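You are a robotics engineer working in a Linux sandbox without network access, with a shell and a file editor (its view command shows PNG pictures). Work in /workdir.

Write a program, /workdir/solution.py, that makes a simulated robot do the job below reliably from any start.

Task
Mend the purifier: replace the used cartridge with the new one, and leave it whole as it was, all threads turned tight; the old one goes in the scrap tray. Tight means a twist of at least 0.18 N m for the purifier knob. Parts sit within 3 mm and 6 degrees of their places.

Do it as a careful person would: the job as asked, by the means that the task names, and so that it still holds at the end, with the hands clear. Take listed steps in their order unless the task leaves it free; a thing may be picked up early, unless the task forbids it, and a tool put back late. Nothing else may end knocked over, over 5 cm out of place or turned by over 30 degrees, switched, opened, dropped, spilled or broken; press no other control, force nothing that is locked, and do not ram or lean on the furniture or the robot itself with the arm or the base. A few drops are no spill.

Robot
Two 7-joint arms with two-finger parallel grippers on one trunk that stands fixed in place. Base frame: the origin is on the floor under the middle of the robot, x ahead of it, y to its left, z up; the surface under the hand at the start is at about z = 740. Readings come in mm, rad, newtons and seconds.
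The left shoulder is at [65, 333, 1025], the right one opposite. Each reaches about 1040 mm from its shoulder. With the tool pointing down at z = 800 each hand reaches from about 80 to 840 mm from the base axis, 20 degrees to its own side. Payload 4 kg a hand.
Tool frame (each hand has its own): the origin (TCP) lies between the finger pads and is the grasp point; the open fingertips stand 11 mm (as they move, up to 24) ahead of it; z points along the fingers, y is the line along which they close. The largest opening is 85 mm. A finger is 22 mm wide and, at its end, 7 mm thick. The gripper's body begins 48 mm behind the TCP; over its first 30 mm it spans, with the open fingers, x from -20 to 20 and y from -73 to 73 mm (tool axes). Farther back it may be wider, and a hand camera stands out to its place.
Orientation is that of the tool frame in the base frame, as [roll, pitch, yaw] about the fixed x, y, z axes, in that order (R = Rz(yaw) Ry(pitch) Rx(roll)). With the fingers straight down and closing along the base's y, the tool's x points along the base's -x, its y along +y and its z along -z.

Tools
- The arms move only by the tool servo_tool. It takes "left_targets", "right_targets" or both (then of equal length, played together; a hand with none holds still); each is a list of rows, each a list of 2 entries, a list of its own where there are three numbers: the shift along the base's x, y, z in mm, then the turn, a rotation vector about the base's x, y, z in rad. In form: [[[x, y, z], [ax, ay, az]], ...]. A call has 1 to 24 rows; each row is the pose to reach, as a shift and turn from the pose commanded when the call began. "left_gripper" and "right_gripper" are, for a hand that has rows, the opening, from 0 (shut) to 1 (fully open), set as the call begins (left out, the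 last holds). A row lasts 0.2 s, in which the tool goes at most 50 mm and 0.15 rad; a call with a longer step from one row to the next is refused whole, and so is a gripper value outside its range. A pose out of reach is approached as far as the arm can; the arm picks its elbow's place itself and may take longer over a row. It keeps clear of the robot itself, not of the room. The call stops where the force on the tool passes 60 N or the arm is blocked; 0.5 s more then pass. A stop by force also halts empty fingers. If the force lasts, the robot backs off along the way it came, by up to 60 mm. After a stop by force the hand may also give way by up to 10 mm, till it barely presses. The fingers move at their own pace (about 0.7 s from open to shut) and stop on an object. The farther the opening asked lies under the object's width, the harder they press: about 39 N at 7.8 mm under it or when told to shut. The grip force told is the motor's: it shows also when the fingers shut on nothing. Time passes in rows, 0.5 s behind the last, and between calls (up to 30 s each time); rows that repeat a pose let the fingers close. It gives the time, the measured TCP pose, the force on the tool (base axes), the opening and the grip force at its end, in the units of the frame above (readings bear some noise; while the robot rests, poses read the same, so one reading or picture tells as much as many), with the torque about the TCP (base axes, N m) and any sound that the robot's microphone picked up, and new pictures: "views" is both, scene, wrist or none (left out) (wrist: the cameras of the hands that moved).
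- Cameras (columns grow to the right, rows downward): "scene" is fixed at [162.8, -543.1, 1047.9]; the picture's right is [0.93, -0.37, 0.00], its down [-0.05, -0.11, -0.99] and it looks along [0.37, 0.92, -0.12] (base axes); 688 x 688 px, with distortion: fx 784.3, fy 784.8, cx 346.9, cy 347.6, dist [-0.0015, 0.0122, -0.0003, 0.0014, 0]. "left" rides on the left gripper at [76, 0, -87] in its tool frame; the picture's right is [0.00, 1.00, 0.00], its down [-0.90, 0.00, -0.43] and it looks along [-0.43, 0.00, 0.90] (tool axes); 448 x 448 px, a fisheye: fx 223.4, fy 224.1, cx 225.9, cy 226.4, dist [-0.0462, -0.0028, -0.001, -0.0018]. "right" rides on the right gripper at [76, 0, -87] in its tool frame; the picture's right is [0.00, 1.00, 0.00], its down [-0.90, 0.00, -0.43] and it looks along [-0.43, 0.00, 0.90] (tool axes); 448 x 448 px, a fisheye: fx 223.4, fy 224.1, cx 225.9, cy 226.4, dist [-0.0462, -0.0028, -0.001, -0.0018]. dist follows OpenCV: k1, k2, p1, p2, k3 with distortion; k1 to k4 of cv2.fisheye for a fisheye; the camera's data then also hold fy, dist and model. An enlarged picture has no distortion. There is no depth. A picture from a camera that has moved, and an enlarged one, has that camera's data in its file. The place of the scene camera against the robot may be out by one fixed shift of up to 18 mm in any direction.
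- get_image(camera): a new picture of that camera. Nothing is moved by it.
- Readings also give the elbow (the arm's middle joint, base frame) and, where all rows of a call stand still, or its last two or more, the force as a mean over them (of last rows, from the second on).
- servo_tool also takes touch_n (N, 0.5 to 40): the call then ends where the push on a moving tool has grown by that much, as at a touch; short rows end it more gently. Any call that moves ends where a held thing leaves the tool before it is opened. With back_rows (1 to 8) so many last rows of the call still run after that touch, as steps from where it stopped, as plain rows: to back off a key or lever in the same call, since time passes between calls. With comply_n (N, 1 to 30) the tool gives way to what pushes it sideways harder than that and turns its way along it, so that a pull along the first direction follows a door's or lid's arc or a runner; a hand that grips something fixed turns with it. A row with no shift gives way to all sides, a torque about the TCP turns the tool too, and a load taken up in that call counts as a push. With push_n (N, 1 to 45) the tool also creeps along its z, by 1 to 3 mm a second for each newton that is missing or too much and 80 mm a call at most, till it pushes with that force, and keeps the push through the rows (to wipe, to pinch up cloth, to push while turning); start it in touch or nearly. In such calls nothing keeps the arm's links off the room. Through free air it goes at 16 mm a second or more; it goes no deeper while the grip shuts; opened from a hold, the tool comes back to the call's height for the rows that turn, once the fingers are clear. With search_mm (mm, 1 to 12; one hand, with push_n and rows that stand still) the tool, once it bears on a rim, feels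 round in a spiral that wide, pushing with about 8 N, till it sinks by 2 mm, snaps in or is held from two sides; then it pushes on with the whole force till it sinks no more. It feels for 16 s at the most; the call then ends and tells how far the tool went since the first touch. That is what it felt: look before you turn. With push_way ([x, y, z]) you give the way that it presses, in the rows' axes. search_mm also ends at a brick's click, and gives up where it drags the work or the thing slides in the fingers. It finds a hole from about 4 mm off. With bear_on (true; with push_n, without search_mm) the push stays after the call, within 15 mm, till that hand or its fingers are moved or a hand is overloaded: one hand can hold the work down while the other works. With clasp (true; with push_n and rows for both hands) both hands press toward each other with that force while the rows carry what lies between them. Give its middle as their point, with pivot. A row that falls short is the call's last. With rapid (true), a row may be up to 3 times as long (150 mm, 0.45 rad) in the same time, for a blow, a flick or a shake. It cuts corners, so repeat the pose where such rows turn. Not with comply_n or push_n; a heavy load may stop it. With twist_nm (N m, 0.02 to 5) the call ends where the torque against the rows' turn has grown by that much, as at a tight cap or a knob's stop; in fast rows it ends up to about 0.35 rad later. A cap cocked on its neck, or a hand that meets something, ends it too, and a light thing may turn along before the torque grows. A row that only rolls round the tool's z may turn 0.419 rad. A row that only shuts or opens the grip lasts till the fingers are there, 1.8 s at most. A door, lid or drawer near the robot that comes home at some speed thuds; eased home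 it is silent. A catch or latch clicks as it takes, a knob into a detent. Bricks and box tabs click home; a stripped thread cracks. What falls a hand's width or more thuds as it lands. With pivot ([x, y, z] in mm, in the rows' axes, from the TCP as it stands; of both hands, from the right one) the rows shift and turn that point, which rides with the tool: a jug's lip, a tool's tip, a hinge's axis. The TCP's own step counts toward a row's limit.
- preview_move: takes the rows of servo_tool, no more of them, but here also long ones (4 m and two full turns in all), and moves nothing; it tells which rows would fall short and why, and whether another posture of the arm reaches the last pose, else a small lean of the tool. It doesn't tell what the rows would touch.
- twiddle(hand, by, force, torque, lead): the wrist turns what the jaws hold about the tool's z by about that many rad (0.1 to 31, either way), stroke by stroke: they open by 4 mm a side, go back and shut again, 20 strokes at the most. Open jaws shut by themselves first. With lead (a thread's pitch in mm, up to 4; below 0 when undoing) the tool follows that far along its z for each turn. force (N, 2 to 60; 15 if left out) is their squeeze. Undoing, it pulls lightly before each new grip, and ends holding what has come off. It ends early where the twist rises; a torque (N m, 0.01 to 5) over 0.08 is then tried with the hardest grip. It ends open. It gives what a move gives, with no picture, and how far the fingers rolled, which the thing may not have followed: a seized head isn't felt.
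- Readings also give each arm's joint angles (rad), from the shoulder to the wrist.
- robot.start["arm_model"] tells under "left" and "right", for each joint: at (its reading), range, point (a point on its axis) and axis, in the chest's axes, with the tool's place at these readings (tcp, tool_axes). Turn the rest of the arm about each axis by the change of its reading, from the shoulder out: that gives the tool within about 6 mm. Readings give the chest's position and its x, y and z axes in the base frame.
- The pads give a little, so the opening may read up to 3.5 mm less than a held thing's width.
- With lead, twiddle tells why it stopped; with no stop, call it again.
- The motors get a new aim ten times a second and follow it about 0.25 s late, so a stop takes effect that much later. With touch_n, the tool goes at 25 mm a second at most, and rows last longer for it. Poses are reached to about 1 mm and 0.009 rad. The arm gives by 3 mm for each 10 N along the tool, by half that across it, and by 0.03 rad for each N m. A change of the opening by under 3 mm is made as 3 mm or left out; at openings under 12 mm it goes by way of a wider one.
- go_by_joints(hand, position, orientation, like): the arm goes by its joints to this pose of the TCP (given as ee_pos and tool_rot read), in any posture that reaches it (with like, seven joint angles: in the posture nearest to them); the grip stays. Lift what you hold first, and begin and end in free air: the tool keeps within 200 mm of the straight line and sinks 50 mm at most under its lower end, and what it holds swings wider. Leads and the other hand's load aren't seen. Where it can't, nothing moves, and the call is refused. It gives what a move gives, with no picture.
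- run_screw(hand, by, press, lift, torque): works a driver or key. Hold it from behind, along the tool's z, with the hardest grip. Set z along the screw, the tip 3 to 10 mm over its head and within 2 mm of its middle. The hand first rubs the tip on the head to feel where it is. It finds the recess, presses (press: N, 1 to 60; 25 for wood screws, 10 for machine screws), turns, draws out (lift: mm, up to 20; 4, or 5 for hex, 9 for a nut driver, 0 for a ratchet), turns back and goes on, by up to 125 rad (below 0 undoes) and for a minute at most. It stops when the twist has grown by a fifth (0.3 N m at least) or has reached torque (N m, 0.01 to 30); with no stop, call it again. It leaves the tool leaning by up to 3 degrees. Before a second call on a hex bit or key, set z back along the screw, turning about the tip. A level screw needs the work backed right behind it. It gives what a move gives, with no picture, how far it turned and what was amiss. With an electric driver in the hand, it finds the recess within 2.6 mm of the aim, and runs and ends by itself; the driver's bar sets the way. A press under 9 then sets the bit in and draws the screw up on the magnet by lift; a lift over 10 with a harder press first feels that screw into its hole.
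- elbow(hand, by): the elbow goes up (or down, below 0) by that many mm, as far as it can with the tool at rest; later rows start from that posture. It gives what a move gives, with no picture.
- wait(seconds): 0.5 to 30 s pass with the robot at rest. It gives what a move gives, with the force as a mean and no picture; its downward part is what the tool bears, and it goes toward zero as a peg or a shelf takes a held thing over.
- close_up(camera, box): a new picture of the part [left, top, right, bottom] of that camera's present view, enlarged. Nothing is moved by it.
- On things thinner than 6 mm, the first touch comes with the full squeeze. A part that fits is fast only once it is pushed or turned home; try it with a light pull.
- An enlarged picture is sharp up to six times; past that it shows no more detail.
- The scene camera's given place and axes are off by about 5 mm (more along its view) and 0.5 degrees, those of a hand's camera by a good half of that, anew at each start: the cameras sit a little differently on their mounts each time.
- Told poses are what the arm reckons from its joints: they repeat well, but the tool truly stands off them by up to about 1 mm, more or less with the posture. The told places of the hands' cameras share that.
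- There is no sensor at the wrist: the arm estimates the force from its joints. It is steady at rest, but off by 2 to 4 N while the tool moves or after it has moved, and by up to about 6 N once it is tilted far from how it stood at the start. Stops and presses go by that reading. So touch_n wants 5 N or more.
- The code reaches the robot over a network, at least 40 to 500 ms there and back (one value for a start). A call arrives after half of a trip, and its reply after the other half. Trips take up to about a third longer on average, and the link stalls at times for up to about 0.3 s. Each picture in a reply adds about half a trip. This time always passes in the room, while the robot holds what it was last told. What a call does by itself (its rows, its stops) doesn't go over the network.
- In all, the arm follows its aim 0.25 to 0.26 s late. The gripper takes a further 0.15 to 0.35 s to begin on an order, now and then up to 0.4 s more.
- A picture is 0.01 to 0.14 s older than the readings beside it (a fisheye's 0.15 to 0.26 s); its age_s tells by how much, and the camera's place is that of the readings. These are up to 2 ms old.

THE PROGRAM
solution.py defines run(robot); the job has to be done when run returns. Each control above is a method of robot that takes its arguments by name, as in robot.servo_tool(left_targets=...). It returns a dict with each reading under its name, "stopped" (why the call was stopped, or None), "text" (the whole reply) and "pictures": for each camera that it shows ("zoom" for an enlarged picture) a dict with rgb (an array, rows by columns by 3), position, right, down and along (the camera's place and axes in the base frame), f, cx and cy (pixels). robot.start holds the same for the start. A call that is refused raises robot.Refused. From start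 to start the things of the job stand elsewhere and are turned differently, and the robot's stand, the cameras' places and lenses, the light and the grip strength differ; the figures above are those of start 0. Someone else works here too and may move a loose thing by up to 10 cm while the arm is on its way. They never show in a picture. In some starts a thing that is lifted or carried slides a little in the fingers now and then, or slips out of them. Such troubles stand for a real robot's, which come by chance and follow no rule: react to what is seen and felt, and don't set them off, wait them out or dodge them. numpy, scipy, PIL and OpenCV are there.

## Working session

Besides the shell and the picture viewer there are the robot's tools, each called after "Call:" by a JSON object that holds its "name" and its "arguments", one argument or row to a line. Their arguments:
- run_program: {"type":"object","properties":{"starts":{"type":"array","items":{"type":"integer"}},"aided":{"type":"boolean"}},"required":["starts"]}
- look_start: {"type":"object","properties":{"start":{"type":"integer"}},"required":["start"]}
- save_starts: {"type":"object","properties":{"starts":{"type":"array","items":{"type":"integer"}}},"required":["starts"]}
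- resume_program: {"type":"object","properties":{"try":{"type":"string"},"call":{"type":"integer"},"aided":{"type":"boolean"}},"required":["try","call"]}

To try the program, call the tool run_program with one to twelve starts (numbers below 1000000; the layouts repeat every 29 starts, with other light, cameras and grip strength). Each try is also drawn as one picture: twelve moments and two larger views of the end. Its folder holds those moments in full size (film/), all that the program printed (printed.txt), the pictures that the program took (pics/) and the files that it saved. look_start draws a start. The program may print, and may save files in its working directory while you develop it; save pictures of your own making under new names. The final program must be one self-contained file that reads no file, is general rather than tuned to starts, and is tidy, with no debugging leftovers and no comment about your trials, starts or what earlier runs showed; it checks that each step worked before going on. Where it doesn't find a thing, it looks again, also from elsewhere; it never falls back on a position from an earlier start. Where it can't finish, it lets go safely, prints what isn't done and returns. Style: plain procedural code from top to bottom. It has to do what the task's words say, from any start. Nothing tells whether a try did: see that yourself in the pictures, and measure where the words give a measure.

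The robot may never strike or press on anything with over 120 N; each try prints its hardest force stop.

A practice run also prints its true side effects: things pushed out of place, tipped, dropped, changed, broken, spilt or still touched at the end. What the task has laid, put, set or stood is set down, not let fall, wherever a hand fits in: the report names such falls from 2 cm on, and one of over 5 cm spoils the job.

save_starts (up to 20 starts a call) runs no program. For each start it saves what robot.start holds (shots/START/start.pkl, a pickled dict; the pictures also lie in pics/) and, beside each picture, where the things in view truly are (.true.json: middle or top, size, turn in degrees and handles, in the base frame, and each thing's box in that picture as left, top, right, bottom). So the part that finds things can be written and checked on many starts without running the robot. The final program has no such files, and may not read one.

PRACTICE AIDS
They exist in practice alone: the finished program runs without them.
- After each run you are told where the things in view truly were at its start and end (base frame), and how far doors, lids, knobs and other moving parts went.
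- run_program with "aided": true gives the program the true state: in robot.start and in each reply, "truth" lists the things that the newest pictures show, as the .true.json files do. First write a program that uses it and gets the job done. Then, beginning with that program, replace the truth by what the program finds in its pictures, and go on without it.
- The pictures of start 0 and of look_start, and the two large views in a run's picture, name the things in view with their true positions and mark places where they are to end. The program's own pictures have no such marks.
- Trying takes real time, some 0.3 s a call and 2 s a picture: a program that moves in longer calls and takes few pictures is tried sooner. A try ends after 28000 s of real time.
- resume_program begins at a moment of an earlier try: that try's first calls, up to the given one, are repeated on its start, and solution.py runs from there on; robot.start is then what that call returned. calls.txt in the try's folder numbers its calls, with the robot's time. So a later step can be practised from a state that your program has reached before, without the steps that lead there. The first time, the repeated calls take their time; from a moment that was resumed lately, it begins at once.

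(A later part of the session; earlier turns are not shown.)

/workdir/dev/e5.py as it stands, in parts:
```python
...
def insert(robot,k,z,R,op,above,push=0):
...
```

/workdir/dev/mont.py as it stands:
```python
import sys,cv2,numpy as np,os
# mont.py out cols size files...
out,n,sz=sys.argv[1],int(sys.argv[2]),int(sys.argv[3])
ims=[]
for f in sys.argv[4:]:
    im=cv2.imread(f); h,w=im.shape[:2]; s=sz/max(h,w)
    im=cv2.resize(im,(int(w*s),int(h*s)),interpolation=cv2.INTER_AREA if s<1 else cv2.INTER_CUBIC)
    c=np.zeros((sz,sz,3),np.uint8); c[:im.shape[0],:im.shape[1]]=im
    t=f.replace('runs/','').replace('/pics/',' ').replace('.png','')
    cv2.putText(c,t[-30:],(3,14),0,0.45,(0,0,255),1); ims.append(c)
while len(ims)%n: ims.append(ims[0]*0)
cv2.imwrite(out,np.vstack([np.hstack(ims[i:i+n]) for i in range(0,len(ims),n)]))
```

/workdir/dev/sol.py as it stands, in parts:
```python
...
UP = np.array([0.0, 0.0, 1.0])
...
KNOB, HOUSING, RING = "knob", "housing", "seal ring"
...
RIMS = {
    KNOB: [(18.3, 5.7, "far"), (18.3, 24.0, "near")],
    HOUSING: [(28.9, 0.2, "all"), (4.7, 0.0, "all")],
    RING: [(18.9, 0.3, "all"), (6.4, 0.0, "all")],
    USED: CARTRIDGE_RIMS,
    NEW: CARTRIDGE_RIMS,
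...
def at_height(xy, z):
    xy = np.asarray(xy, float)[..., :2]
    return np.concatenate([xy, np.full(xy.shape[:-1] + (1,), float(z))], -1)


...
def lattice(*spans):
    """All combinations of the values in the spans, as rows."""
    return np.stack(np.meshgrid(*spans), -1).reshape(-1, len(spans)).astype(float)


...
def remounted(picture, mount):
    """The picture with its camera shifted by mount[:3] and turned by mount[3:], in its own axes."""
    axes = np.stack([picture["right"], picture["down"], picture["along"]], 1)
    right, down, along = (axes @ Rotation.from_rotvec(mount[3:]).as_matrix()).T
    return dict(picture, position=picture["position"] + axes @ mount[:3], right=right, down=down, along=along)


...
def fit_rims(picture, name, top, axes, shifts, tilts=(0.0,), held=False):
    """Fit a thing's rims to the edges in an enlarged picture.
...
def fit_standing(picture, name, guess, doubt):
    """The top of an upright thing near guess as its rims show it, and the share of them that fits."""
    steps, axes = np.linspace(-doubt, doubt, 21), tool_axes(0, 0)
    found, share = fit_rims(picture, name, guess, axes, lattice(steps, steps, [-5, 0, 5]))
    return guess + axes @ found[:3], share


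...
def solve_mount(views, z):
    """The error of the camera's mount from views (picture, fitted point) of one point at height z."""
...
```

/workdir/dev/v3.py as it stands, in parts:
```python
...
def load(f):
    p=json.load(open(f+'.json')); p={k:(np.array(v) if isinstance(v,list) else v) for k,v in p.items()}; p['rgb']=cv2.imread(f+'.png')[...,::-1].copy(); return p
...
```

Call:
{"name": "run_program", "arguments": {
  "starts": [0,1,2,6,11,27],
  "aided": true
}}

```text
start 0: the program ran to its end; ended at 281 s after 53 calls; force stops 0; side effects: wp knob is still touched; picture: runs/012_start0/film.png
truly, at the start (base frame, mm): purifier foot middle [564.0, 137.0, 808.0], turned -122.0 degrees; new cartridge middle [634.0, 221.0, 780.0], turned -121.0 degrees; purifier housing middle [555.0, 152.0, 813.0], turned -122.0 degrees; purifier knob middle [555.0, 152.0, 876.0], turned -122.0 degrees; scrap tray top [451.0, 372.0, 744.0], turned -92.0 degrees; water basin middle [497.0, -65.0, 760.0], turned -90.0 degrees; scrap tray middle [451.0, 372.0, 755.0], turned -92.0 degrees; water pump middle [447.0, -195.0, 766.0], turned -90.0 degrees; battery cover middle [542.0, -195.0, 755.0], turned -90.0 degrees; battery middle [607.0, -160.0, 765.0], turned -90.0 degrees; battery middle [607.0, -230.0, 765.0], turned -90.0 degrees; noodle strainer middle [669.0, -65.0, 761.0], turned -90.0 degrees
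truly, at the end (base frame, mm): purifier foot middle [564.0, 137.0, 808.0], turned -122.0 degrees; new cartridge middle [634.0, 221.0, 780.0], turned -121.0 degrees; purifier housing middle [555.0, 152.0, 813.0], turned -122.0 degrees; purifier knob middle [503.0, 166.0, 909.0], turned 171.0 degrees; scrap tray top [451.0, 372.0, 744.0], turned -92.0 degrees; scrap tray middle [451.0, 372.0, 755.0], turned -92.0 degrees; water basin middle [497.0, -65.0, 760.0], turned -90.0 degrees; noodle strainer middle [669.0, -65.0, 761.0], turned -90.0 degrees; leaflet middle [824.0, 260.0, 873.0], turned -100.0 degrees; battery middle [607.0, -160.0, 765.0], turned -90.0 degrees; water pump middle [447.0, -195.0, 766.0], turned -90.0 degrees; battery cover middle [542.0, -195.0, 755.0], turned -90.0 degrees; dipping cup middle [682.0, -168.0, 762.0], turned -90.0 degrees; battery middle [607.0, -230.0, 765.0], turned -90.0 degrees
Setback: the hand didn't get to its pose (out of reach)
Setback: the hand didn't get to its pose (out of reach)
Setback: the hand didn't get to its pose (out of reach)
Setback: the hand didn't get to its pose (out of reach)
Setback: the hand didn't get to its pose (out of reach)
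Not done: the hand didn't get to its pose (out of reach)

start 1: the program ran to its end; ended at 292 s after 61 calls; force stops 0; side effects: wp knob is still touched; picture: runs/012_start1/film.png
truly, at the start (base frame, mm): purifier foot middle [433.0, 46.0, 808.0], turned -78.0 degrees; new cartridge middle [564.0, 280.0, 780.0], turned -88.0 degrees; purifier housing middle [416.0, 50.0, 813.0], turned -78.0 degrees; purifier knob middle [416.0, 50.0, 876.0], turned -78.0 degrees; scrap tray top [517.0, 376.0, 744.0], turned 31.0 degrees; scrap tray middle [517.0, 376.0, 755.0], turned 31.0 degrees; leaflet middle [715.0, 193.0, 873.0], turned -89.0 degrees; water basin middle [397.0, -115.0, 760.0], turned -90.0 degrees; battery middle [507.0, -210.0, 765.0], turned -90.0 degrees; noodle strainer middle [569.0, -115.0, 761.0], turned -90.0 degrees; battery cover middle [442.0, -245.0, 755.0], turned -90.0 degrees; dipping cup middle [582.0, -218.0, 762.0], turned -90.0 degrees; battery middle [507.0, -280.0, 765.0], turned -90.0 degrees; water pump middle [347.0, -245.0, 766.0], turned -90.0 degrees; pump spout middle [578.0, -286.0, 753.0], turned 80.0 degrees
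truly, at the end (base frame, mm): purifier foot middle [433.0, 46.0, 808.0], turned -78.0 degrees; new cartridge middle [564.0, 280.0, 780.0], turned -88.0 degrees; purifier housing middle [416.0, 50.0, 813.0], turned -78.0 degrees; purifier knob middle [395.0, 110.0, 912.0], turned -118.0 degrees; scrap tray top [517.0, 376.0, 744.0], turned 31.0 degrees; water basin middle [397.0, -115.0, 760.0], turned -90.0 degrees; noodle strainer middle [569.0, -115.0, 761.0], turned -90.0 degrees; leaflet middle [715.0, 193.0, 873.0], turned -89.0 degrees; scrap tray middle [517.0, 376.0, 755.0], turned 31.0 degrees; battery cover middle [442.0, -245.0, 755.0], turned -90.0 degrees; water pump middle [347.0, -245.0, 766.0], turned -90.0 degrees; battery middle [507.0, -210.0, 765.0], turned -90.0 degrees; battery middle [507.0, -280.0, 765.0], turned -90.0 degrees; dipping cup middle [582.0, -218.0, 762.0], turned -90.0 degrees; pump spout middle [578.0, -286.0, 753.0], turned 80.0 degrees
Setback: the hand didn't get to its pose (out of reach)
Setback: the hand didn't get to its pose (out of reach)
Setback: the hand didn't get to its pose (out of reach)
Setback: the hand didn't get to its pose (out of reach)
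Setback: the hand didn't get to its pose (out of reach)
Not done: the hand didn't get to its pose (out of reach)

start 2: the program ran to its end; ended at 280 s after 60 calls; force stops 0; side effects: wp knob is still touched; picture: runs/012_start2/film.png
truly, at the start (base frame, mm): purifier foot middle [449.0, 67.0, 808.0], turned -139.0 degrees; new cartridge middle [598.0, 251.0, 780.0], turned -100.0 degrees; purifier housing middle [445.0, 85.0, 813.0], turned -139.0 degrees; purifier knob middle [445.0, 85.0, 876.0], turned -139.0 degrees; scrap tray top [440.0, 375.0, 744.0], turned -18.0 degrees; scrap tray middle [440.0, 375.0, 755.0], turned -18.0 degrees; water basin middle [397.0, -115.0, 760.0], turned -90.0 degrees; battery middle [507.0, -210.0, 765.0], turned -90.0 degrees; water pump middle [347.0, -245.0, 766.0], turned -90.0 degrees; battery cover middle [442.0, -245.0, 755.0], turned -90.0 degrees; noodle strainer middle [569.0, -115.0, 761.0], turned -90.0 degrees; battery middle [507.0, -280.0, 765.0], turned -90.0 degrees; dipping cup middle [582.0, -218.0, 762.0], turned -90.0 degrees; leaflet middle [751.0, 133.0, 873.0], turned -87.0 degrees; pump spout middle [578.0, -286.0, 753.0], turned 80.0 degrees
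truly, at the end (base frame, mm): purifier foot middle [449.0, 67.0, 808.0], turned -139.0 degrees; new cartridge middle [598.0, 251.0, 780.0], turned -100.0 degrees; purifier housing middle [445.0, 85.0, 813.0], turned -139.0 degrees; purifier knob middle [462.0, 137.0, 916.0], turned 171.0 degrees; scrap tray top [440.0, 375.0, 744.0], turned -18.0 degrees; leaflet middle [751.0, 133.0, 873.0], turned -87.0 degrees; scrap tray middle [440.0, 375.0, 755.0], turned -18.0 degrees; water basin middle [397.0, -115.0, 760.0], turned -90.0 degrees; noodle strainer middle [569.0, -115.0, 761.0], turned -90.0 degrees; battery cover middle [442.0, -245.0, 755.0], turned -90.0 degrees; water pump middle [347.0, -245.0, 766.0], turned -90.0 degrees; battery middle [507.0, -280.0, 765.0], turned -90.0 degrees; battery middle [507.0, -210.0, 765.0], turned -90.0 degrees; dipping cup middle [582.0, -218.0, 762.0], turned -90.0 degrees; pump spout middle [578.0, -286.0, 753.0], turned 80.0 degrees
Setback: the hand didn't get to its pose (out of reach)
Setback: the hand didn't get to its pose (out of reach)
Setback: the hand didn't get to its pose (out of reach)
Setback: the hand didn't get to its pose (out of reach)
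Setback: the hand didn't get to its pose (out of reach)
Not done: the hand didn't get to its pose (out of reach)

start 6: the program ran to its end; ended at 351 s after 121 calls; force stops 0; side effects: wp knob is still touched; picture: runs/012_start6/film.png
truly, at the start (base frame, mm): purifier foot middle [484.0, 31.0, 808.0], turned -95.0 degrees; new cartridge middle [527.0, 290.0, 780.0], turned -90.0 degrees; purifier housing middle [469.0, 40.0, 813.0], turned -95.0 degrees; purifier knob middle [469.0, 40.0, 876.0], turned -95.0 degrees; scrap tray top [384.0, 284.0, 744.0], turned 129.0 degrees; water basin middle [397.0, -115.0, 760.0], turned -90.0 degrees; scrap tray middle [384.0, 284.0, 755.0], turned 129.0 degrees; battery middle [507.0, -210.0, 765.0], turned -90.0 degrees; water pump middle [347.0, -245.0, 766.0], turned -90.0 degrees; battery cover middle [442.0, -245.0, 755.0], turned -90.0 degrees; noodle strainer middle [569.0, -115.0, 761.0], turned -90.0 degrees
truly, at the end (base frame, mm): purifier foot middle [484.0, 31.0, 808.0], turned -95.0 degrees; new cartridge middle [527.0, 290.0, 780.0], turned -90.0 degrees; purifier housing middle [469.0, 40.0, 813.0], turned -95.0 degrees; purifier knob middle [530.0, 173.0, 752.0], turned 170.0 degrees; scrap tray top [384.0, 284.0, 744.0], turned 129.0 degrees; scrap tray middle [384.0, 284.0, 755.0], turned 129.0 degrees; leaflet middle [738.0, 233.0, 873.0], turned -95.0 degrees; noodle strainer middle [569.0, -115.0, 761.0], turned -90.0 degrees; water basin middle [397.0, -115.0, 760.0], turned -90.0 degrees; battery cover middle [442.0, -245.0, 755.0], turned -90.0 degrees; water pump middle [347.0, -245.0, 766.0], turned -90.0 degrees; battery middle [507.0, -280.0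, 765.0], turned -90.0 degrees; battery middle [507.0, -210.0, 765.0], turned -90.0 degrees; dipping cup middle [582.0, -218.0, 762.0], turned -90.0 degrees; pump spout middle [578.0, -286.0, 753.0], turned 80.0 degrees
Setback: the knob didn't come to rest where it should (3 mm off)
Setback: the knob didn't come to rest where it should (3 mm off)
Setback: the knob didn't come to rest where it should (3 mm off)
Setback: the knob didn't come to rest where it should (3 mm off)
Setback: the knob didn't come to rest where it should (4 mm off)
Not done: the knob didn't come to rest where it should (4 mm off)

start 11: the program ran to its end; ended at 274 s after 52 calls; force stops 0; side effects: wp knob is still touched; picture: runs/012_start11/film.png
truly, at the start (base frame, mm): purifier foot middle [626.0, 182.0, 808.0], turned -89.0 degrees; new cartridge middle [617.0, 307.0, 780.0], turned -77.0 degrees; purifier housing middle [610.0, 190.0, 813.0], turned -89.0 degrees; purifier knob middle [610.0, 190.0, 876.0], turned -89.0 degrees; scrap tray top [588.0, 431.0, 744.0], turned -100.0 degrees; scrap tray middle [588.0, 431.0, 755.0], turned -100.0 degrees; water pump middle [547.0, -145.0, 766.0], turned -90.0 degrees; water basin middle [597.0, -15.0, 760.0], turned -90.0 degrees
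truly, at the end (base frame, mm): purifier foot middle [626.0, 182.0, 808.0], turned -89.0 degrees; new cartridge middle [617.0, 307.0, 780.0], turned -77.0 degrees; purifier housing middle [610.0, 190.0, 813.0], turned -89.0 degrees; purifier knob middle [557.0, 215.0, 908.0], turned -152.0 degrees; scrap tray top [588.0, 431.0, 744.0], turned -100.0 degrees; scrap tray middle [588.0, 431.0, 755.0], turned -100.0 degrees; water basin middle [597.0, -15.0, 760.0], turned -90.0 degrees; leaflet middle [899.0, 284.0, 873.0], turned -77.0 degrees; noodle strainer middle [769.0, -15.0, 761.0], turned -90.0 degrees; battery middle [707.0, -110.0, 765.0], turned -90.0 degrees; water pump middle [547.0, -145.0, 766.0], turned -90.0 degrees; battery cover middle [642.0, -145.0, 755.0], turned -90.0 degrees; dipping cup middle [782.0, -118.0, 762.0], turned -90.0 degrees
Setback: the hand didn't get to its pose (out of reach)
Setback: the hand didn't get to its pose (out of reach)
Setback: the hand didn't get to its pose (out of reach)
Setback: the hand didn't get to its pose (out of reach)
Setback: the hand didn't get to its pose (out of reach)
Not done: the hand didn't get to its pose (out of reach)

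start 27: the program ran to its end; ended at 308 s after 61 calls; force stops 0; side effects: wp knob is still touched; picture: runs/012_start27/film.png
truly, at the start (base frame, mm): purifier foot middle [652.0, 185.0, 808.0], turned -124.0 degrees; new cartridge middle [805.0, 353.0, 780.0], turned -108.0 degrees; purifier housing middle [644.0, 201.0, 813.0], turned -124.0 degrees; purifier knob middle [644.0, 201.0, 876.0], turned -124.0 degrees; scrap tray top [686.0, 413.0, 744.0], turned -77.0 degrees; water pump middle [547.0, -145.0, 766.0], turned -90.0 degrees; water basin middle [597.0, -15.0, 760.0], turned -90.0 degrees; scrap tray middle [686.0, 413.0, 755.0], turned -77.0 degrees
truly, at the end (base frame, mm): purifier foot middle [652.0, 185.0, 808.0], turned -124.0 degrees; new cartridge middle [805.0, 353.0, 780.0], turned -108.0 degrees; purifier housing middle [644.0, 201.0, 813.0], turned -124.0 degrees; purifier knob middle [574.0, 221.0, 912.0], turned 171.0 degrees; scrap tray top [686.0, 413.0, 744.0], turned -77.0 degrees; scrap tray middle [686.0, 413.0, 755.0], turned -77.0 degrees; water basin middle [597.0, -15.0, 760.0], turned -90.0 degrees; noodle strainer middle [769.0, -15.0, 761.0], turned -90.0 degrees; battery middle [707.0, -110.0, 765.0], turned -90.0 degrees; leaflet middle [957.0, 316.0, 873.0], turned -89.0 degrees; water pump middle [547.0, -145.0, 766.0], turned -90.0 degrees; battery cover middle [642.0, -145.0, 755.0], turned -90.0 degrees; dipping cup middle [782.0, -118.0, 762.0], turned -90.0 degrees
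Setback: the hand didn't get to its pose (out of reach)
Setback: the hand didn't get to its pose (out of reach)
Setback: the hand didn't get to its pose (out of reach)
Setback: the hand didn't get to its pose (out of reach)
Setback: the hand didn't get to its pose (out of reach)
Not done: the hand didn't get to its pose (out of reach)
```

```bash
cd /workdir; cut -c1-330 runs/012_start0/log.txt | head -70
```

```text
  1    2.8     servo 0  [438.2, 322.0, 1106.7] [3.137, 0.0, -3.142] F [-0.3, 0.7, -0.1] Tz -0.01 w 85.1 0.2 j7 -2.78 el [142.0, 216.0, 1422.0] 
  2   11.3     go_by 0 {'position': [460, 280, 1080], 'orientation': [3.141592653589793, 0, 0], 'like': [0.15, 0.2, 0.0, 1.5, 0.0, 1.45, 0.15]} [460.0, 280.3, 1079.7] [-3.138, 0.001, -0.002] F [-1.4, 2.0, -0.2] Tz 0.05 w 85.1 0.1 j7 -0.075 el [151.0, 310.0, 1435.1] 
  3   12.4     servo 2  [460.0, 299.5, 1059.9] [3.135, -0.004, 0.006] F [-1.1, 0.9, -0.6] Tz 0.06 w 85.1 0.1 j7 -0.021 el [152.0, 313.9, 1435.1] 
  5   14.5     servo 6  [619.3, 300.1, 1059.7] [-3.138, 0.003, -0.003] F [-2.3, 2.0, 0.2] Tz 0.01 w 85.1 0.0 j7 0.026 el [306.0, 299.0, 1365.1] 
  7   16.7     servo 6  [620.8, 130.0, 1060.8] [-3.136, 0.002, -0.003] F [-1.3, 1.9, -1.0] Tz -0.03 w 85.1 0.2 j7 -0.279 el [323.0, 221.9, 1334.9] 
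  9   18.7     servo 6  [459.8, 130.5, 1059.6] [3.137, -0.002, -0.003] F [0.5, 1.4, 0.1] Tz -0.05 w 85.1 0.1 j7 -0.405 el [177.1, 262.1, 1422.9] 
 10   18.7   match 4 not table not dark from [  0.   0. 762.] 130 -> [0. 0.] 0.00
 10   18.7   match 4 not table not dark from [  0.   0. 762.] 1000 -> [555.31 156.17] 1.00
 10   18.7   match 4 dark ground from [  0.   0. 820.] 130 -> [0. 0.] 0.00
 10   18.7   match 4 dark ground from [  0.   0. 820.] 1000 -> [633.73 222.86] 1.02
 10   18.7   match 4 red not red from [  0.   0. 770.] 130 -> [0. 0.] 0.00
 10   18.7   match 4 red not red from [  0.   0. 770.] 1000 -> [456.03 369.25] 1.05
 10   18.7 SURVEY {'foot': array([555.31, 156.17, 762.  ]), 'new cartridge': array([633.73, 222.86, 820.  ]), 'scrap tray': array([456.03, 369.25, 770.  ])} front 315.0 wall 541.0 spout 330 true {'foot': (array([564., 137., 875.]), 0, -122.0), 'new cartridge': (array([634., 221., 820.]), 0, -121.0), 'scrap tray': (array([451., 3
 11   21.5     servo 5  [483.5, 181.8, 925.3] [3.138, 0.005, -0.34] F [-0.9, 1.3, 0.2] Tz 0.1 w 85.1 0.1 j7 0.056 el [232.9, 264.0, 1403.0] 
 12   21.5   match 1 not table not dark from [555.31 156.17 762.  ] 40 -> [555.12 152.96] 0.73
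 13   21.5   fit knob  [-0.27  0.53  3.52  0.  ] share 1.00 at [554.84 152.43 884.48] err (array([-0.16,  0.43, -3.52]), 0)
 13   21.5 LOCATE knob [554.87 152.53 888.  ] true (array([555., 152., 888.]), 0, -122.0)
 14   23.0     servo 2  [484.4, 177.9, 925.6] [-3.136, -0.005, -0.349] F [-0.5, 1.1, 0.6] Tz 0.02 w 85.1 0.0 j7 0.045 el [231.3, 262.0, 1403.0] 
 15   23.0   fit knob  [0.11 0.19 3.77 0.  ] share 1.00 at [554.98 152.34 884.23] err (array([-0.02,  0.34, -3.77]), 0)
 16   24.5     servo 3  [483.1, 178.7, 984.7] [3.138, -0.002, -0.347] F [-1.3, 0.3, -1.0] Tz -0.05 w 85.1 0.1 j7 0.044 el [208.0, 273.1, 1415.1] 
 17   24.5   fit knob  [0.07 0.02 1.65 0.  ] share 1.00 at [554.93 152.52 886.35] err (array([-0.07,  0.52, -1.65]), 0)
 18   28.0     servo 13  [554.8, 152.5, 924.7] [-3.142, 0.005, -1.646] F [0.0, 1.5, 1.9] Tz 0.02 w 85.1 0.0 j7 1.21 el [298.9, 277.0, 1366.8] 
 19   28.0   fit knob  [0.22 2.02 4.28 0.  ] share 1.00 at [555.09 150.51 883.72] err (array([ 0.09, -1.49, -4.28]), 0)
 20   31.5     servo 13  [554.6, 152.1, 925.2] [-3.14, -0.002, -0.344] F [-0.4, 1.7, 0.0] Tz 0.1 w 85.1 0.1 j7 0.066 el [283.0, 235.9, 1368.9] 
 21   31.5   fit knob  [1.3  0.24 3.85 0.  ] share 1.00 at [556.16 152.3  884.15] err (array([ 1.16,  0.3 , -3.85]), 0)
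 22   34.4     servo 10  [554.8, 152.5, 924.9] [3.138, -0.005, 0.553] F [-0.6, 1.3, 0.1] Tz 0.01 w 85.1 0.1 j7 -0.71 el [271.8, 203.1, 1366.0] 
 23   34.4   fit knob  [ 0.72 -0.65  3.79  0.  ] share 1.00 at [555.58 153.18 884.21] err (array([ 0.58,  1.18, -3.79]), 0)
 24   37.3     servo 10  [554.5, 152.3, 925.1] [-3.141, 0.007, 1.457] F [0.3, 1.5, 1.2] Tz 0.02 w 85.1 0.1 j7 -1.499 el [266.1, 172.9, 1357.1] 
 25   37.3   fit knob  [-0.64 -1.    4.11  0.  ] share 1.00 at [554.23 153.53 883.89] err (array([-0.77,  1.53, -4.11]), 0)
 26   38.7     servo 3  [555.9, 152.9, 985.3] [3.14, -0.002, 1.457] F [-0.7, 0.4, -1.1] Tz -0.01 w 85.1 0.1 j7 -1.539 el [251.9, 184.1, 1370.1] 
 27   38.7   fit knob  [-0.36 -1.4   2.8   0.  ] share 1.00 at [554.51 153.93 885.2 ] err (array([-0.49,  1.93, -2.8 ]), 0)
 27   38.7 MOUNT [ 0.58  2.64 -5.67] [-1.61 -0.34 -1.17] [554.62 152.1  878.  ] miss 0.22
 28   44.4     servo 24  [552.9, 215.3, 935.4] [-3.136, 0.003, -1.019] F [0.0, -0.1, -0.1] Tz -0.04 w 85.1 0.0 j7 0.791 el [278.0, 284.0, 1381.9] 
 29   46.3     servo 6  [554.1, 228.6, 924.9] [3.142, -0.002, -1.552] F [-0.2, 0.1, 1.9] Tz 0.06 w 85.1 0.1 j7 1.3 el [286.2, 306.2, 1379.1] 
 30   46.3   match 1 not table not dark from [554.87 152.53 762.  ] 40 -> [554.41 148.22] 1.02
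 31   46.3   fit knob  [ 0.44 -3.9  -2.75  0.  ] share 1.00 at [554.85 152.12 890.75] err (array([-0.15,  0.12,  2.75]), 0)
 31   46.3 LOCATE knob [554.85 152.12 888.  ] true (array([555., 152., 888.]), 0, -122.0)
 32   48.0     servo 3 {'left_gripper': 0.6941176470588235} [554.5, 151.6, 925.0] [3.142, 0.0, -1.552] F [-0.3, 1.7, 0.3] Tz 0.01 w 59.3 0.1 j7 1.148 el [296.1, 268.9, 1368.1] 
 33   49.0     servo 2  [555.0, 152.2, 917.8] [3.14, -0.002, -1.552] F [0.0, 0.5, 1.5] Tz 0.1 w 59.3 0.0 j7 1.15 el [299.0, 268.8, 1366.0] 
 34   51.0     servo 7 {'touch_n': 7.0} [554.8, 152.6, 889.5] [3.14, -0.002, -1.561] F [0.0, 1.1, 1.2] Tz 0.14 w 59.3 0.1 j7 1.152 el [308.9, 267.2, 1358.0] 
 35   51.0   fit knob held [ 0.76  0.42 -1.36  0.04] share 1.00 at [554.38 151.83 889.36] err (array([-0.62, -0.17,  1.36]), 0)
 35   51.0 HOLD knob [0.76 0.42 0.14] 0.043
 36  114.0     twidd 0 {'by': -12.566370614359172, 'force': 20, 'lead': -1.25} [554.9, 152.9, 893.8] [3.137, 0.003, 1.581] F [0.8, 0.9, -0.2] Tz 0.04 w 54.7 0.1 j7 -1.642 el [277.0, 178.0, 1351.9] ['fingers rolled: -12.566', 'strokes: 5']
 37  119.5     servo 24  [555.0, 152.6, 894.1] [3.14, 0.003, -0.904] F [-1.0, 0.0, 0.2] Tz -0.02 w 54.7 0.2 j7 0.482 el [309.1, 269.7, 1358.1] 
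 38  121.5     servo 7  [555.0, 152.1, 893.4] [3.14, -0.004, -1.55] F [-0.5, 0.8, -0.4] Tz -0.07 w 54.7 0.1 j7 1.037 el [319.0, 294.9, 1354.9] 
 39  183.1     twidd 0 {'by': -12.566370614359172, 'force': 20, 'lead': -1.25} [554.8, 152.3, 897.3] [3.129, -0.002, 1.59] F [-0.6, 0.8, 0.8] Tz 0.01 w 54.7 0.0 j7 -1.662 el [274.0, 176.9, 1353.2] ['fingers rolled: -12.566', 'strokes: 5']
 40  188.6     servo 24  [554.7, 151.8, 897.3] [-3.138, 0.002, -0.902] F [-0.6, 1.2, -0.3] Tz 0.15 w 54.7 0.1 j7 0.475 el [306.7, 270.0, 1359.9] 
 41  190.6     servo 7  [554.8, 152.8, 897.2] [-3.141, -0.004, -1.55] F [-1.2, -0.1, -0.3] Tz 0.01 w 54.7 0.0 j7 1.037 el [317.0, 296.2, 1355.9] 
 42  253.8     twidd 0 {'by': -12.566370614359172, 'force': 20, 'lead': -1.25} [555.0, 152.6, 900.3] [-3.14, 0.004, 1.6] F [-0.9, 1.0, -0.9] Tz 0.08 w 54.3 0.1 j7 -1.646 el [274.9, 173.9, 1350.9] ['fingers rolled: -12.566', 'strokes: 5']
 43  259.3     servo 24  [555.0, 152.4, 900.7] [-3.14, -0.002, -0.9] F [0.0, 0.9, 0.6] Tz 0.06 w 54.3 0.1 j7 0.497 el [303.9, 267.0, 1362.0] 
 44  261.3     servo 7  [554.7, 151.9, 899.5] [3.14, 0.003, -1.555] F [-0.3, 0.9, 0.1] Tz 0.0 w 54.3 0.0 j7 1.056 el [315.0, 289.1, 1357.0] 
 45  273.2     twidd 0 {'by': -12.566370614359172, 'force': 20, 'lead': -1.25} [554.6, 152.0, 905.6] [3.14, 0.002, -3.128] F [-1.6, 1.3, -1.9] Tz -0.07 w 36.9 38.7 j7 -2.995 el [260.9, 109.9, 1321.8] ['fingers rolled: -4.712', 'strokes: 2', 'stopped: it has come off its thread and is still held']
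 46  274.2     servo 2  [554.2, 152.4, 924.6] [3.14, 0.002, -3.128] F [-1.0, 2.6, 0.2] Tz 0.01 w 35.7 38.5 j7 -3.011 el [256.0, 113.8, 1328.0] 
 46  274.2 STANCE knob [411. 151. 764.] [-0.48  0.04]
 47  276.3     servo 24  [508.1, 160.2, 925.0] [-3.142, -0.007, -2.543] F [0.6, 1.1, -0.2] Tz -0.02 w 35.7 39.4 j7 -3.058 el [290.0, -15.9, 1096.9] ['left hand out of reach, approached as far as the arm can: row 6 (row 6: joint 6, 7 at its end (1 is at the shoulder); short by 3.0 mm and 0.052 rad)']
 48  277.2     servo 20  [506.3, 161.1, 925.0] [3.14, -0.007, -2.533] F [0.2, -0.6, 0.1] Tz 0.01 w 35.7 38.6 j7 -3.061 el [289.3, -16.0, 1096.8] ['left hand out of reach, approached as far as the arm can: row 1 (row 1: joint 6, 7 at its end (1 is at the shoulder); short by 7.0 mm and 0.105 rad)']
 48  277.2 bring raised Setback the hand didn't get to its pose (out of reach)
 49  278.0     servo 24  [505.5, 163.6, 924.6] [-3.135, -0.001, -2.524] F [-0.2, -1.8, 0.3] Tz 0.01 w 35.7 38.7 j7 -3.056 el [288.1, -16.0, 1097.1] ['left hand out of reach, approached as far as the arm can: row 1 (row 1: joint 6, 7 at its end (1 is at the shoulder); short by 7.0 mm and 0.105 rad)']
 50  278.9     servo 24  [505.0, 164.3, 925.4] [-3.131, -0.011, -2.515] F [-0.3, 0.7, 0.0] Tz 0.02 w 35.7 38.9 j7 -3.06 el [289.9, -14.9, 1099.2] ['left hand out of reach, approached as far as the arm can: row 1 (row 1: joint 6, 7 at its end (1 is at the shoulder); short by 8.0 mm and 0.105 rad)']
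 50  278.9 survey raised Setback the hand didn't get to its pose (out of reach)
 51  279.7     servo 24  [504.3, 165.7, 926.2] [-3.131, -0.011, -2.515] F [0.2, -0.2, -1.1] Tz 0.05 w 35.7 38.4 j7 -3.056 el [290.1, -15.1, 1100.2] ['left hand out of reach, approached as far as the arm can: row 1 (row 1: joint 6, 7 at its end (1 is at the shoulder); short by 8.0 mm and 0.105 rad)']
 51  279.7 survey raised Setback the hand didn't get to its pose (out of reach)
 52  280.5     servo 24  [503.5, 166.2, 926.4] [-3.131, -0.009, -2.506] F [-0.2, -0.6, 0.0] Tz 0.03 w 35.7 38.8 j7 -3.061 el [288.9, -15.0, 1099.9] ['left hand out of reach, approached as far as the arm can: row 1 (row 1: joint 6, 7 at its end (1 is at the shoulder); short by 7.0 mm and 0.105 rad)']
 52  280.5 survey raised Setback the hand didn't get to its pose (out of reach)
 53  281.4     servo 24  [503.0, 167.2, 926.0] [-3.131, -0.011, -2.506] F [0.8, 0.8, -0.2] Tz 0.02 w 35.7 39.4 j7 -3.056 el [290.0, -15.1, 1100.2] ['left hand out of reach, approached as far as the arm can: row 1 (row 1: joint 6, 7 at its end (1 is at the shoulder); short by 7.0 mm and 0.105 rad)']
 53  281.4 survey raised Setback the hand didn't get to its pose (out of reach)
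```

```bash
cd /workdir; cut -c1-300 runs/012_start6/log.txt | sed -n '/twidd/,$p' | head -28
```

```text
 36  115.3     twidd 0 {'by': -12.566370614359172, 'force': 20, 'lead': -1.25} [468.6, 40.3, 893.1] [3.138, -0.003, 1.314] F [-0.4, 0.0, -1.0] Tz -0.03 w 54.0 0.1 j7 -1.651 el [215.0, 134.9, 1363.9] ['fingers rolled: -12.566', 'strokes: 5']
 37  120.8     servo 24  [468.3, 39.8, 893.1] [-3.142, 0.002, -1.177] F [-1.0, -1.7, -1.5] Tz 0.11 w 54.0 0.0 j7 0.466 el [271.9, 217.2, 1370.8] 
 38  122.8     servo 7  [467.7, 40.6, 893.1] [-3.14, 0.002, -1.829] F [0.3, 0.3, -2.1] Tz 0.13 w 54.0 0.0 j7 1.018 el [287.1, 238.9, 1367.1] 
 39  184.3     twidd 0 {'by': -12.566370614359172, 'force': 20, 'lead': -1.25} [468.7, 40.7, 897.6] [3.131, -0.003, 1.32] F [0.2, -0.2, -1.5] Tz 0.03 w 53.6 0.1 j7 -1.682 el [214.9, 142.1, 1368.1] ['fingers rolled: -12.566', 'strokes: 5']
 40  189.8     servo 24  [468.6, 40.4, 897.8] [3.138, 0.002, -1.175] F [0.1, -0.1, -1.2] Tz 0.19 w 53.6 0.1 j7 0.45 el [274.0, 223.1, 1371.1] 
 41  191.9     servo 7  [467.7, 39.3, 897.1] [-3.14, -0.004, -1.828] F [0.5, -1.3, -1.1] Tz 0.12 w 53.6 0.0 j7 1.004 el [289.1, 244.2, 1366.9] 
 42  251.8     twidd 0 {'by': -12.566370614359172, 'force': 20, 'lead': -1.25} [468.3, 41.0, 906.9] [3.124, 0.004, 1.318] F [-0.4, -0.8, -1.9] Tz -0.01 w 35.6 41.9 j7 -1.719 el [216.0, 155.1, 1374.9] ['fingers rolled: -12.566', 'strokes: 5', 'stopped: it has come off its thread and is still held']
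 43  252.9     servo 2  [468.5, 40.7, 925.1] [-3.141, 0.002, 1.318] F [0.1, 0.1, -2.4] Tz -0.04 w 35.6 41.5 j7 -1.726 el [213.9, 159.1, 1377.0] 
 43  252.9 STANCE knob [519. 175. 764.] [-0.33  0.03]
 44  257.0     servo 17  [449.3, 199.7, 924.9] [3.14, -0.021, -0.328] F [-0.4, -1.4, -2.2] Tz 0.05 w 35.6 42.0 j7 0.028 el [202.0, 285.1, 1417.9] 
 46  258.5     servo 3  [518.1, 174.6, 924.8] [-3.138, -0.028, -0.337] F [0.5, -0.7, -2.0] Tz 0.04 w 35.6 42.4 j7 0.026 el [253.0, 266.0, 1393.0] 
 47  258.5   fit knob held [ 1.88  0.6   2.05 -0.01] share 0.90 at [519.74 173.4  921.3 ] err (array([ 0.74, -0.6 ,  2.3 ]), 2)
 47  258.5 HOLD knob [1.84 0.6  3.55] -0.012
 48  259.9     servo 2  [518.2, 175.8, 925.5] [-3.141, 0.009, -0.337] F [0.6, -0.8, -1.5] Tz 0.04 w 35.6 42.0 j7 0.031 el [260.8, 264.0, 1388.2] 
 49  262.0     servo 7  [517.3, 176.3, 783.3] [3.141, 0.013, -0.337] F [-0.1, -0.2, -1.6] Tz 0.07 w 35.6 41.2 j7 0.037 el [331.0, 241.1, 1334.1] 
 50  263.4     servo 4 {'touch_n': 7.0} [517.5, 176.3, 771.7] [3.142, 0.014, -0.337] F [0.8, -0.3, -1.7] Tz 0.24 w 35.6 42.3 j7 0.037 el [337.1, 238.9, 1328.1] 
 51  265.0     servo 8 {'touch_n': 7.0} [517.8, 176.2, 770.7] [3.141, 0.012, -0.328] F [-0.4, -0.7, -0.9] Tz 0.25 w 35.6 42.0 j7 0.03 el [338.1, 239.0, 1326.8] ["stopped in row 5 (left hand): the force on the tool changed by as much as was asked; the commanded pose now lies on the row's line, as far
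 52  266.6     servo 8 {'touch_n': 7.0} [517.9, 176.2, 770.7] [3.141, 0.012, -0.328] F [-0.3, -0.5, -1.1] Tz 0.26 w 35.6 41.8 j7 0.03 el [338.1, 239.0, 1326.8] ["stopped in row 4 (left hand): the force on the tool changed by as much as was asked; the commanded pose now lies on the row's line, as far
 52  266.6 bring raised Setback the knob didn't come to rest where it should (3 mm off)
 53  269.0     servo 9  [517.8, 176.5, 925.2] [3.141, 0.012, -0.328] F [0.0, 0.2, -0.8] Tz 0.06 w 35.6 41.7 j7 0.019 el [262.0, 265.0, 1388.1] 
 54  270.9     servo 6  [459.7, 299.7, 1059.5] [3.14, 0.002, -0.003] F [0.4, -0.9, -1.3] Tz 0.04 w 35.6 41.8 j7 -0.035 el [153.2, 319.3, 1435.0] 
 56  273.0     servo 6  [620.0, 300.8, 1059.8] [3.14, 0.002, -0.005] F [-0.4, -1.0, -1.1] Tz 0.15 w 35.6 42.0 j7 0.007 el [306.0, 308.2, 1366.0] 
 58  275.2     servo 6  [620.4, 129.0, 1060.3] [-3.138, -0.005, -0.003] F [-0.1, 0.1, -1.4] Tz 0.13 w 35.6 41.8 j7 -0.302 el [322.1, 228.0, 1338.0] 
 60  277.3     servo 6  [459.6, 130.5, 1060.1] [3.14, 0.0, 0.007] F [-0.2, -0.9, -2.1] Tz 0.06 w 35.6 41.2 j7 -0.438 el [180.9, 266.0, 1423.0] 
 61  277.3   match 4 not table white from [468.02  39.91 762.  ] 130 -> [467.48  42.36] 1.04
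 61  277.3   match 4 dark ground from [524.95 290.38 820.  ] 130 -> [526.8  290.58] 1.03
 61  277.3   match 4 red not red from [385.04 282.65 770.  ] 130 -> [385.48 283.71] 1.05
 61  277.3 SURVEY {'foot': array([467.48,  42.36, 762.  ]), 'new cartridge': array([526.8 , 290.58, 820.  ]), 'scrap tray': array([385.48, 283.71, 770.  ])} front 306.0 wall 493.0 spout 358 true {'foot': (array([484.,  31., 875.]), 0, -95.0), 'new cartridge': (array([527., 290., 820.]), 0, -90.0), '
```

```bash
cd /workdir; cat > dev/t2.py <<'E'
import sys,pickle,glob,time; sys.path.insert(0,'dev')
import sol; from sol import *
np.set_printoptions(precision=2,suppress=True,linewidth=200)
def recs(d):
    R=pickle.load(open(d+'/rec.pkl','rb'))
    for r in R: r['pic']=dict(r['cam'],rgb=cv2.imread(d+'/pics/%03d_zoom.png'%r['n'])[...,::-1].copy())
    return R
if __name__=='__main__':
  A={d:recs(d) for d in sorted(glob.glob('runs/012_*'))}
  for rims in ([(18.3,5.7,'far'),(18.3,24,'near')],[(18.6,5.7,'far'),(18.6,24,'near')],[(18.6,6.7,'far'),(18.6,24,'near')],[(18.6,4.7,'far'),(18.6,24,'near')],[(18.6,5.7,'far'),(18.0,24,'near')]):
    sol.RIMS[KNOB]=rims; out=[];held=[];ms=[]
    for d,R in A.items():
        cal=R[1:8]; k=cal[0]['top']
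        V=[(r['pic'],fit_standing(r['pic'],KNOB,k,9)[0]-10*UP) for r in cal]
        m,pt,miss=solve_mount(V,878); ms.append(miss)
        out.append([fit_standing(remounted(r['pic'],m),KNOB,at_height(pt,888),2)[0][2]-888 for r in cal])
        r=R[9]; assert r['held']
        f,s=fit_rims(r['pic'],KNOB,r['top'],r['axes'],lattice([-2,-1,0,1,2],[-1,0,1],[-2,0,2]),[0],True); held.append(f)
    print(rims,'miss',np.array(ms),'\n dz',np.mean(out,0),np.std(out,0),'\n held',np.mean(held,0),np.std(held,0))
E
python3 dev/t2.py; python3 dev/mont.py dev/a.png 4 448 runs/012_start6/pics/035_zoom.png runs/012_start6/pics/047_zoom.png runs/012_start0/pics/035_zoom.png runs/012_start0/pics/012_left.png
```

```text
[ WARN:0@0.243] global loadsave.cpp:275 findDecoder imread_('runs/012_start0/pics/013_zoom.png'): can't open/read file: check file path/integrity
Traceback (most recent call last):
  File "/workdir/dev/t2.py", line 9, in <module>
    A={d:recs(d) for d in sorted(glob.glob('runs/012_*'))}
         ~~~~^^^
  File "/workdir/dev/t2.py", line 6, in recs
    for r in R: r['pic']=dict(r['cam'],rgb=cv2.imread(d+'/pics/%03d_zoom.png'%r['n'])[...,::-1].copy())
                                           ~~~~~~~~~~~~~~~~~~~~~~~~~~~~~~~~~~~~~~~~~~^^^^^^^^^^
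TypeError: 'NoneType' object is not subscriptable
[ WARN:0@0.005] global loadsave.cpp:275 findDecoder imread_('runs/012_start6/pics/035_zoom.png'): can't open/read file: check file path/integrity
Traceback (most recent call last):
  File "/workdir/dev/mont.py", line 6, in <module>
    im=cv2.imread(f); h,w=im.shape[:2]; s=sz/max(h,w)
                          ^^^^^^^^
AttributeError: 'NoneType' object has no attribute 'shape'
```

View /workdir/dev/a.png

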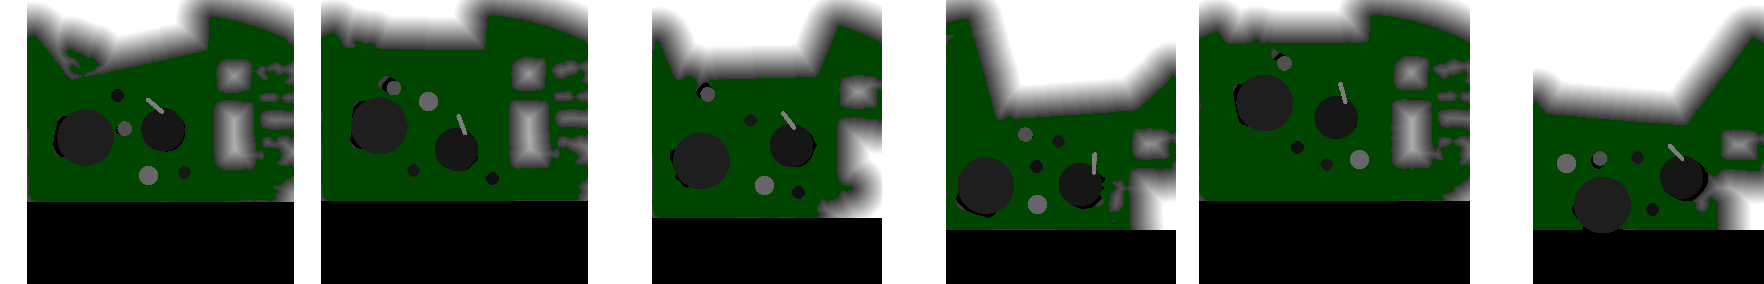

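```bash
cd /workdir; ls runs/012_start0/pics | grep png | tr '\n' ' '; head -16 runs/012_start0/calls.txt | cut -c1-100
```

```text
000_left.png 000_right.png 000_scene.png 005_left.png 007_left.png 010_left.png 012_left.png 014_left.png 015_zoom.png 018_zoom.png 020_zoom.png 023_zoom.png 025_zoom.png 028_zoom.png 030_zoom.png 032_zoom.png 036_left.png 037_zoom.png 042_zoom.png 1 2.8 s servo_tool
2 11.3 s go_by_joints
3 12.4 s servo_tool
4 12.6 s get_image
5 14.5 s servo_tool
6 14.7 s get_image
7 16.7 s servo_tool
8 16.9 s get_image
9 18.7 s servo_tool
10 18.9 s get_image
11 21.5 s servo_tool
12 21.6 s get_image
13 21.9 s close_up
14 23.0 s servo_tool
15 23.2 s close_up
16 24.5 s servo_tool
```

```bash
cd /workdir; python3 - <<'E'
s=open('dev/t2.py').read()
s=s.replace('''    for r in R: r['pic']=dict(r['cam'],rgb=cv2.imread(d+'/pics/%03d_zoom.png'%r['n'])[...,::-1].copy())''','''    for r,f in zip(R,sorted(glob.glob(d+'/pics/*_zoom.png'))): r['file']=f; r['pic']=dict(r['cam'],rgb=cv2.imread(f)[...,::-1].copy())''')
open('dev/t2.py','w').write(s)
E
python3 dev/t2.py; F=($(ls runs/012_start6/pics/*_zoom.png)); python3 dev/mont.py dev/a.png 4 448 ${F[9]} ${F[10]} runs/012_start0/pics/042_zoom.png runs/012_start0/pics/014_left.png
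```

```text
[(18.3, 5.7, 'far'), (18.3, 24, 'near')] miss [0.22 0.16 0.35 0.43 0.09 0.2 ] 
 dz [2.65 4.39 2.03 2.42 2.55 2.47 3.67] [0.28 0.41 0.27 0.19 0.4  0.48 0.31] 
 held [ 0.53  0.06 -1.73  0.04] [0.36 0.43 0.52 0.01]
[(18.6, 5.7, 'far'), (18.6, 24, 'near')] miss [0.22 0.15 0.36 0.43 0.09 0.2 ] 
 dz [0.57 1.36 0.19 0.56 0.7  0.6  0.88] [0.26 0.43 0.26 0.21 0.43 0.52 0.33] 
 held [-0.37  0.06 -0.35  0.03] [0.35 0.43 0.58 0.01]
[(18.6, 6.7, 'far'), (18.6, 24, 'near')] miss [0.23 0.16 0.35 0.42 0.08 0.21] 
 dz [0.91 1.7  1.28 1.65 1.75 1.64 2.05] [0.26 0.43 0.33 0.24 0.42 0.52 0.34] 
 held [ 0.75  0.05 -1.95  0.01] [0.38 0.43 0.54 0.01]
[(18.6, 4.7, 'far'), (18.6, 24, 'near')] miss [0.23 0.18 0.36 0.42 0.09 0.21] 
 dz [ 0.23  1.02 -0.93 -0.57 -0.44 -0.43 -0.34] [0.26 0.44 0.28 0.22 0.42 0.48 0.28] 
 held [-1.5   0.07  1.26  0.05] [0.37 0.44 0.65 0.01]
[(18.6, 5.7, 'far'), (18.0, 24, 'near')] miss [0.22 0.12 0.37 0.41 0.12 0.2 ] 
 dz [1.17 1.95 2.23 2.64 2.77 2.58 3.55] [0.27 0.42 0.34 0.21 0.38 0.63 0.3 ] 
 held [ 0.88  0.07 -1.56  0.03] [0.36 0.45 0.56 0.01]
```

View /workdir/dev/a.png

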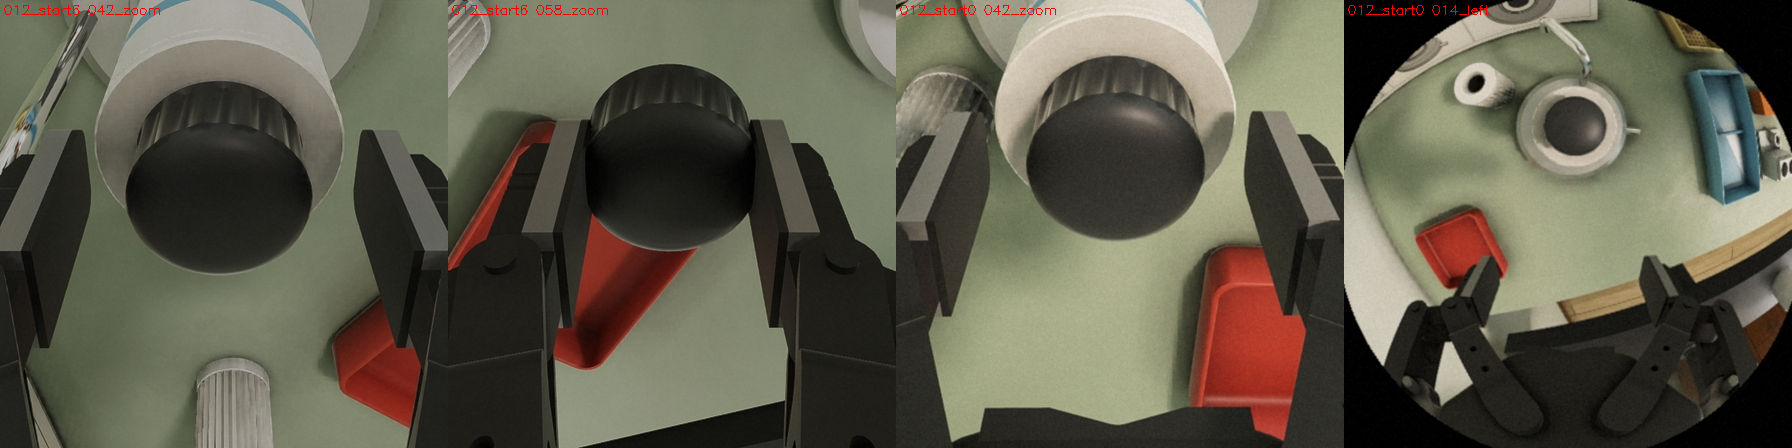

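```bash
cd /workdir; cat > dev/t3.py <<'E'
from t2 import *
A={d:recs(d) for d in sorted(glob.glob('runs/012_*'))}
for rims in ([(18.7,5.7,'all'),(18.7,24,'near')],[(18.7,5.7,'far'),(18.6,6,'near'),(18.6,24,'near')],[(18.7,6,'all'),(18.7,24,'near')],[(18.7,5.4,'far'),(18.7,6.0,'near'),(18.7,24,'near')]):
    sol.RIMS[KNOB]=rims; out=[];held=[];ms=[]
    for d,R in A.items():
        cal=R[1:8]; k=cal[0]['top']
        V=[(r['pic'],fit_standing(r['pic'],KNOB,k,9)[0]-10*UP) for r in cal]
        m,pt,miss=solve_mount(V,878); ms.append(miss)
        out.append([fit_standing(remounted(r['pic'],m),KNOB,at_height(pt,888),2)[0][2]-888 for r in cal])
        r=R[9]; assert r['held']
        f,s=fit_rims(r['pic'],KNOB,r['top'],r['axes'],lattice([-2,-1,0,1,2],[-1,0,1],[-2,0,2]),[0],True); held.append(np.append(f*[1,1,1,100],s))
    print(rims,'miss',np.array(ms),'\n dz',np.mean(out,0),np.std(out,0),'\n held',np.mean(held,0),np.std(held,0))
    for r in A['runs/012_start6'][10:13]:
        f,s=fit_rims(r['pic'],KNOB,r['top'],r['axes'],lattice(np.arange(-4,4),[-1,0,1],np.arange(-2,8)),[0],True); print('    ',f*[1,1,1,100],'%.2f'%s,r['top']+r['axes']@f[:3]-r['true'][0],r['true'][1])
E
cd dev; cd ..; PYTHONPATH=dev python3 dev/t3.py
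```

```text
Traceback (most recent call last):
  File "/workdir/dev/t3.py", line 1, in <module>
    from t2 import *
  File "/workdir/dev/t2.py", line 2, in <module>
    import sol; from sol import *
    ^^^^^^^^^^
  File "/workdir/dev/sol.py", line 14, in <module>
    import cv2
ModuleNotFoundError: No module named 'cv2'
```

```bash
cd /workdir; python3 dev/t3.py
```

```text
[(18.7, 5.7, 'all'), (18.7, 24, 'near')] miss [0.24 0.17 0.36 0.42 0.15 0.24] 
 dz [0.12 0.59 0.53 0.52 0.65 0.71 0.82] [0.26 0.43 0.33 0.17 0.39 0.42 0.42] 
 held [ 0.15  0.08  0.65 -3.69  0.96] [0.38 0.43 0.54 0.41 0.04]
     [ 1.11  0.8   3.96 -4.77] 0.89 [-0.   -0.54  0.37] 2
     [ 1.24  0.63  3.91 -5.22] 0.88 [ 1.23 -0.58  0.98] 1
     [ 1.32  0.63  3.93 -5.21] 0.85 [ 0.47 -0.1   0.14] 3
[(18.7, 5.7, 'far'), (18.6, 6, 'near'), (18.6, 24, 'near')] miss [0.24 0.16 0.35 0.39 0.15 0.23] 
 dz [0.32 0.78 1.03 1.15 1.24 1.12 1.27] [0.27 0.43 0.37 0.29 0.43 0.44 0.43] 
 held [ 0.28  0.08  0.38 -3.04  0.97] [0.38 0.43 0.53 0.47 0.03]
     [ 1.26  0.8   3.66 -4.11] 0.89 [ 0.13 -0.59  0.67] 2
     [ 1.4   0.67  3.57 -4.54] 0.87 [ 1.38 -0.68  1.31] 1
     [ 1.4   0.62  3.65 -4.3 ] 0.81 [ 0.53 -0.13  0.42] 3
[(18.7, 6, 'all'), (18.7, 24, 'near')] miss [0.24 0.17 0.36 0.43 0.12 0.22] 
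 dz [0.18 0.65 0.54 0.74 0.85 0.79 0.93] [0.27 0.44 0.27 0.24 0.43 0.48 0.38] 
 held [ 0.33  0.07  0.08 -3.21  0.97] [0.38 0.42 0.5  0.44 0.03]
     [ 1.35  0.76  3.37 -4.41] 0.91 [ 0.22 -0.57  0.97] 2
     [ 1.4   0.6   3.39 -4.67] 0.84 [ 1.4  -0.61  1.5 ] 1
     [ 1.51  0.62  3.34 -4.7 ] 0.87 [ 0.62 -0.18  0.73] 3
[(18.7, 5.4, 'far'), (18.7, 6.0, 'near'), (18.7, 24, 'near')] miss [0.23 0.16 0.34 0.41 0.1  0.21] 
 dz [0.12 0.58 0.32 0.57 0.62 0.47 0.42] [0.25 0.45 0.38 0.32 0.54 0.44 0.46] 
 held [-0.25  0.08  1.11 -2.72  0.97] [0.38 0.44 0.55 0.42 0.03]
     [ 0.73  0.8   4.47 -3.99] 0.91 [-0.35 -0.42 -0.15] 2
     [ 0.83  0.65  4.4  -4.22] 0.87 [ 0.83 -0.47  0.49] 1
     [ 0.89  0.61  4.4  -4.11] 0.84 [ 0.12  0.12 -0.35] 3
```

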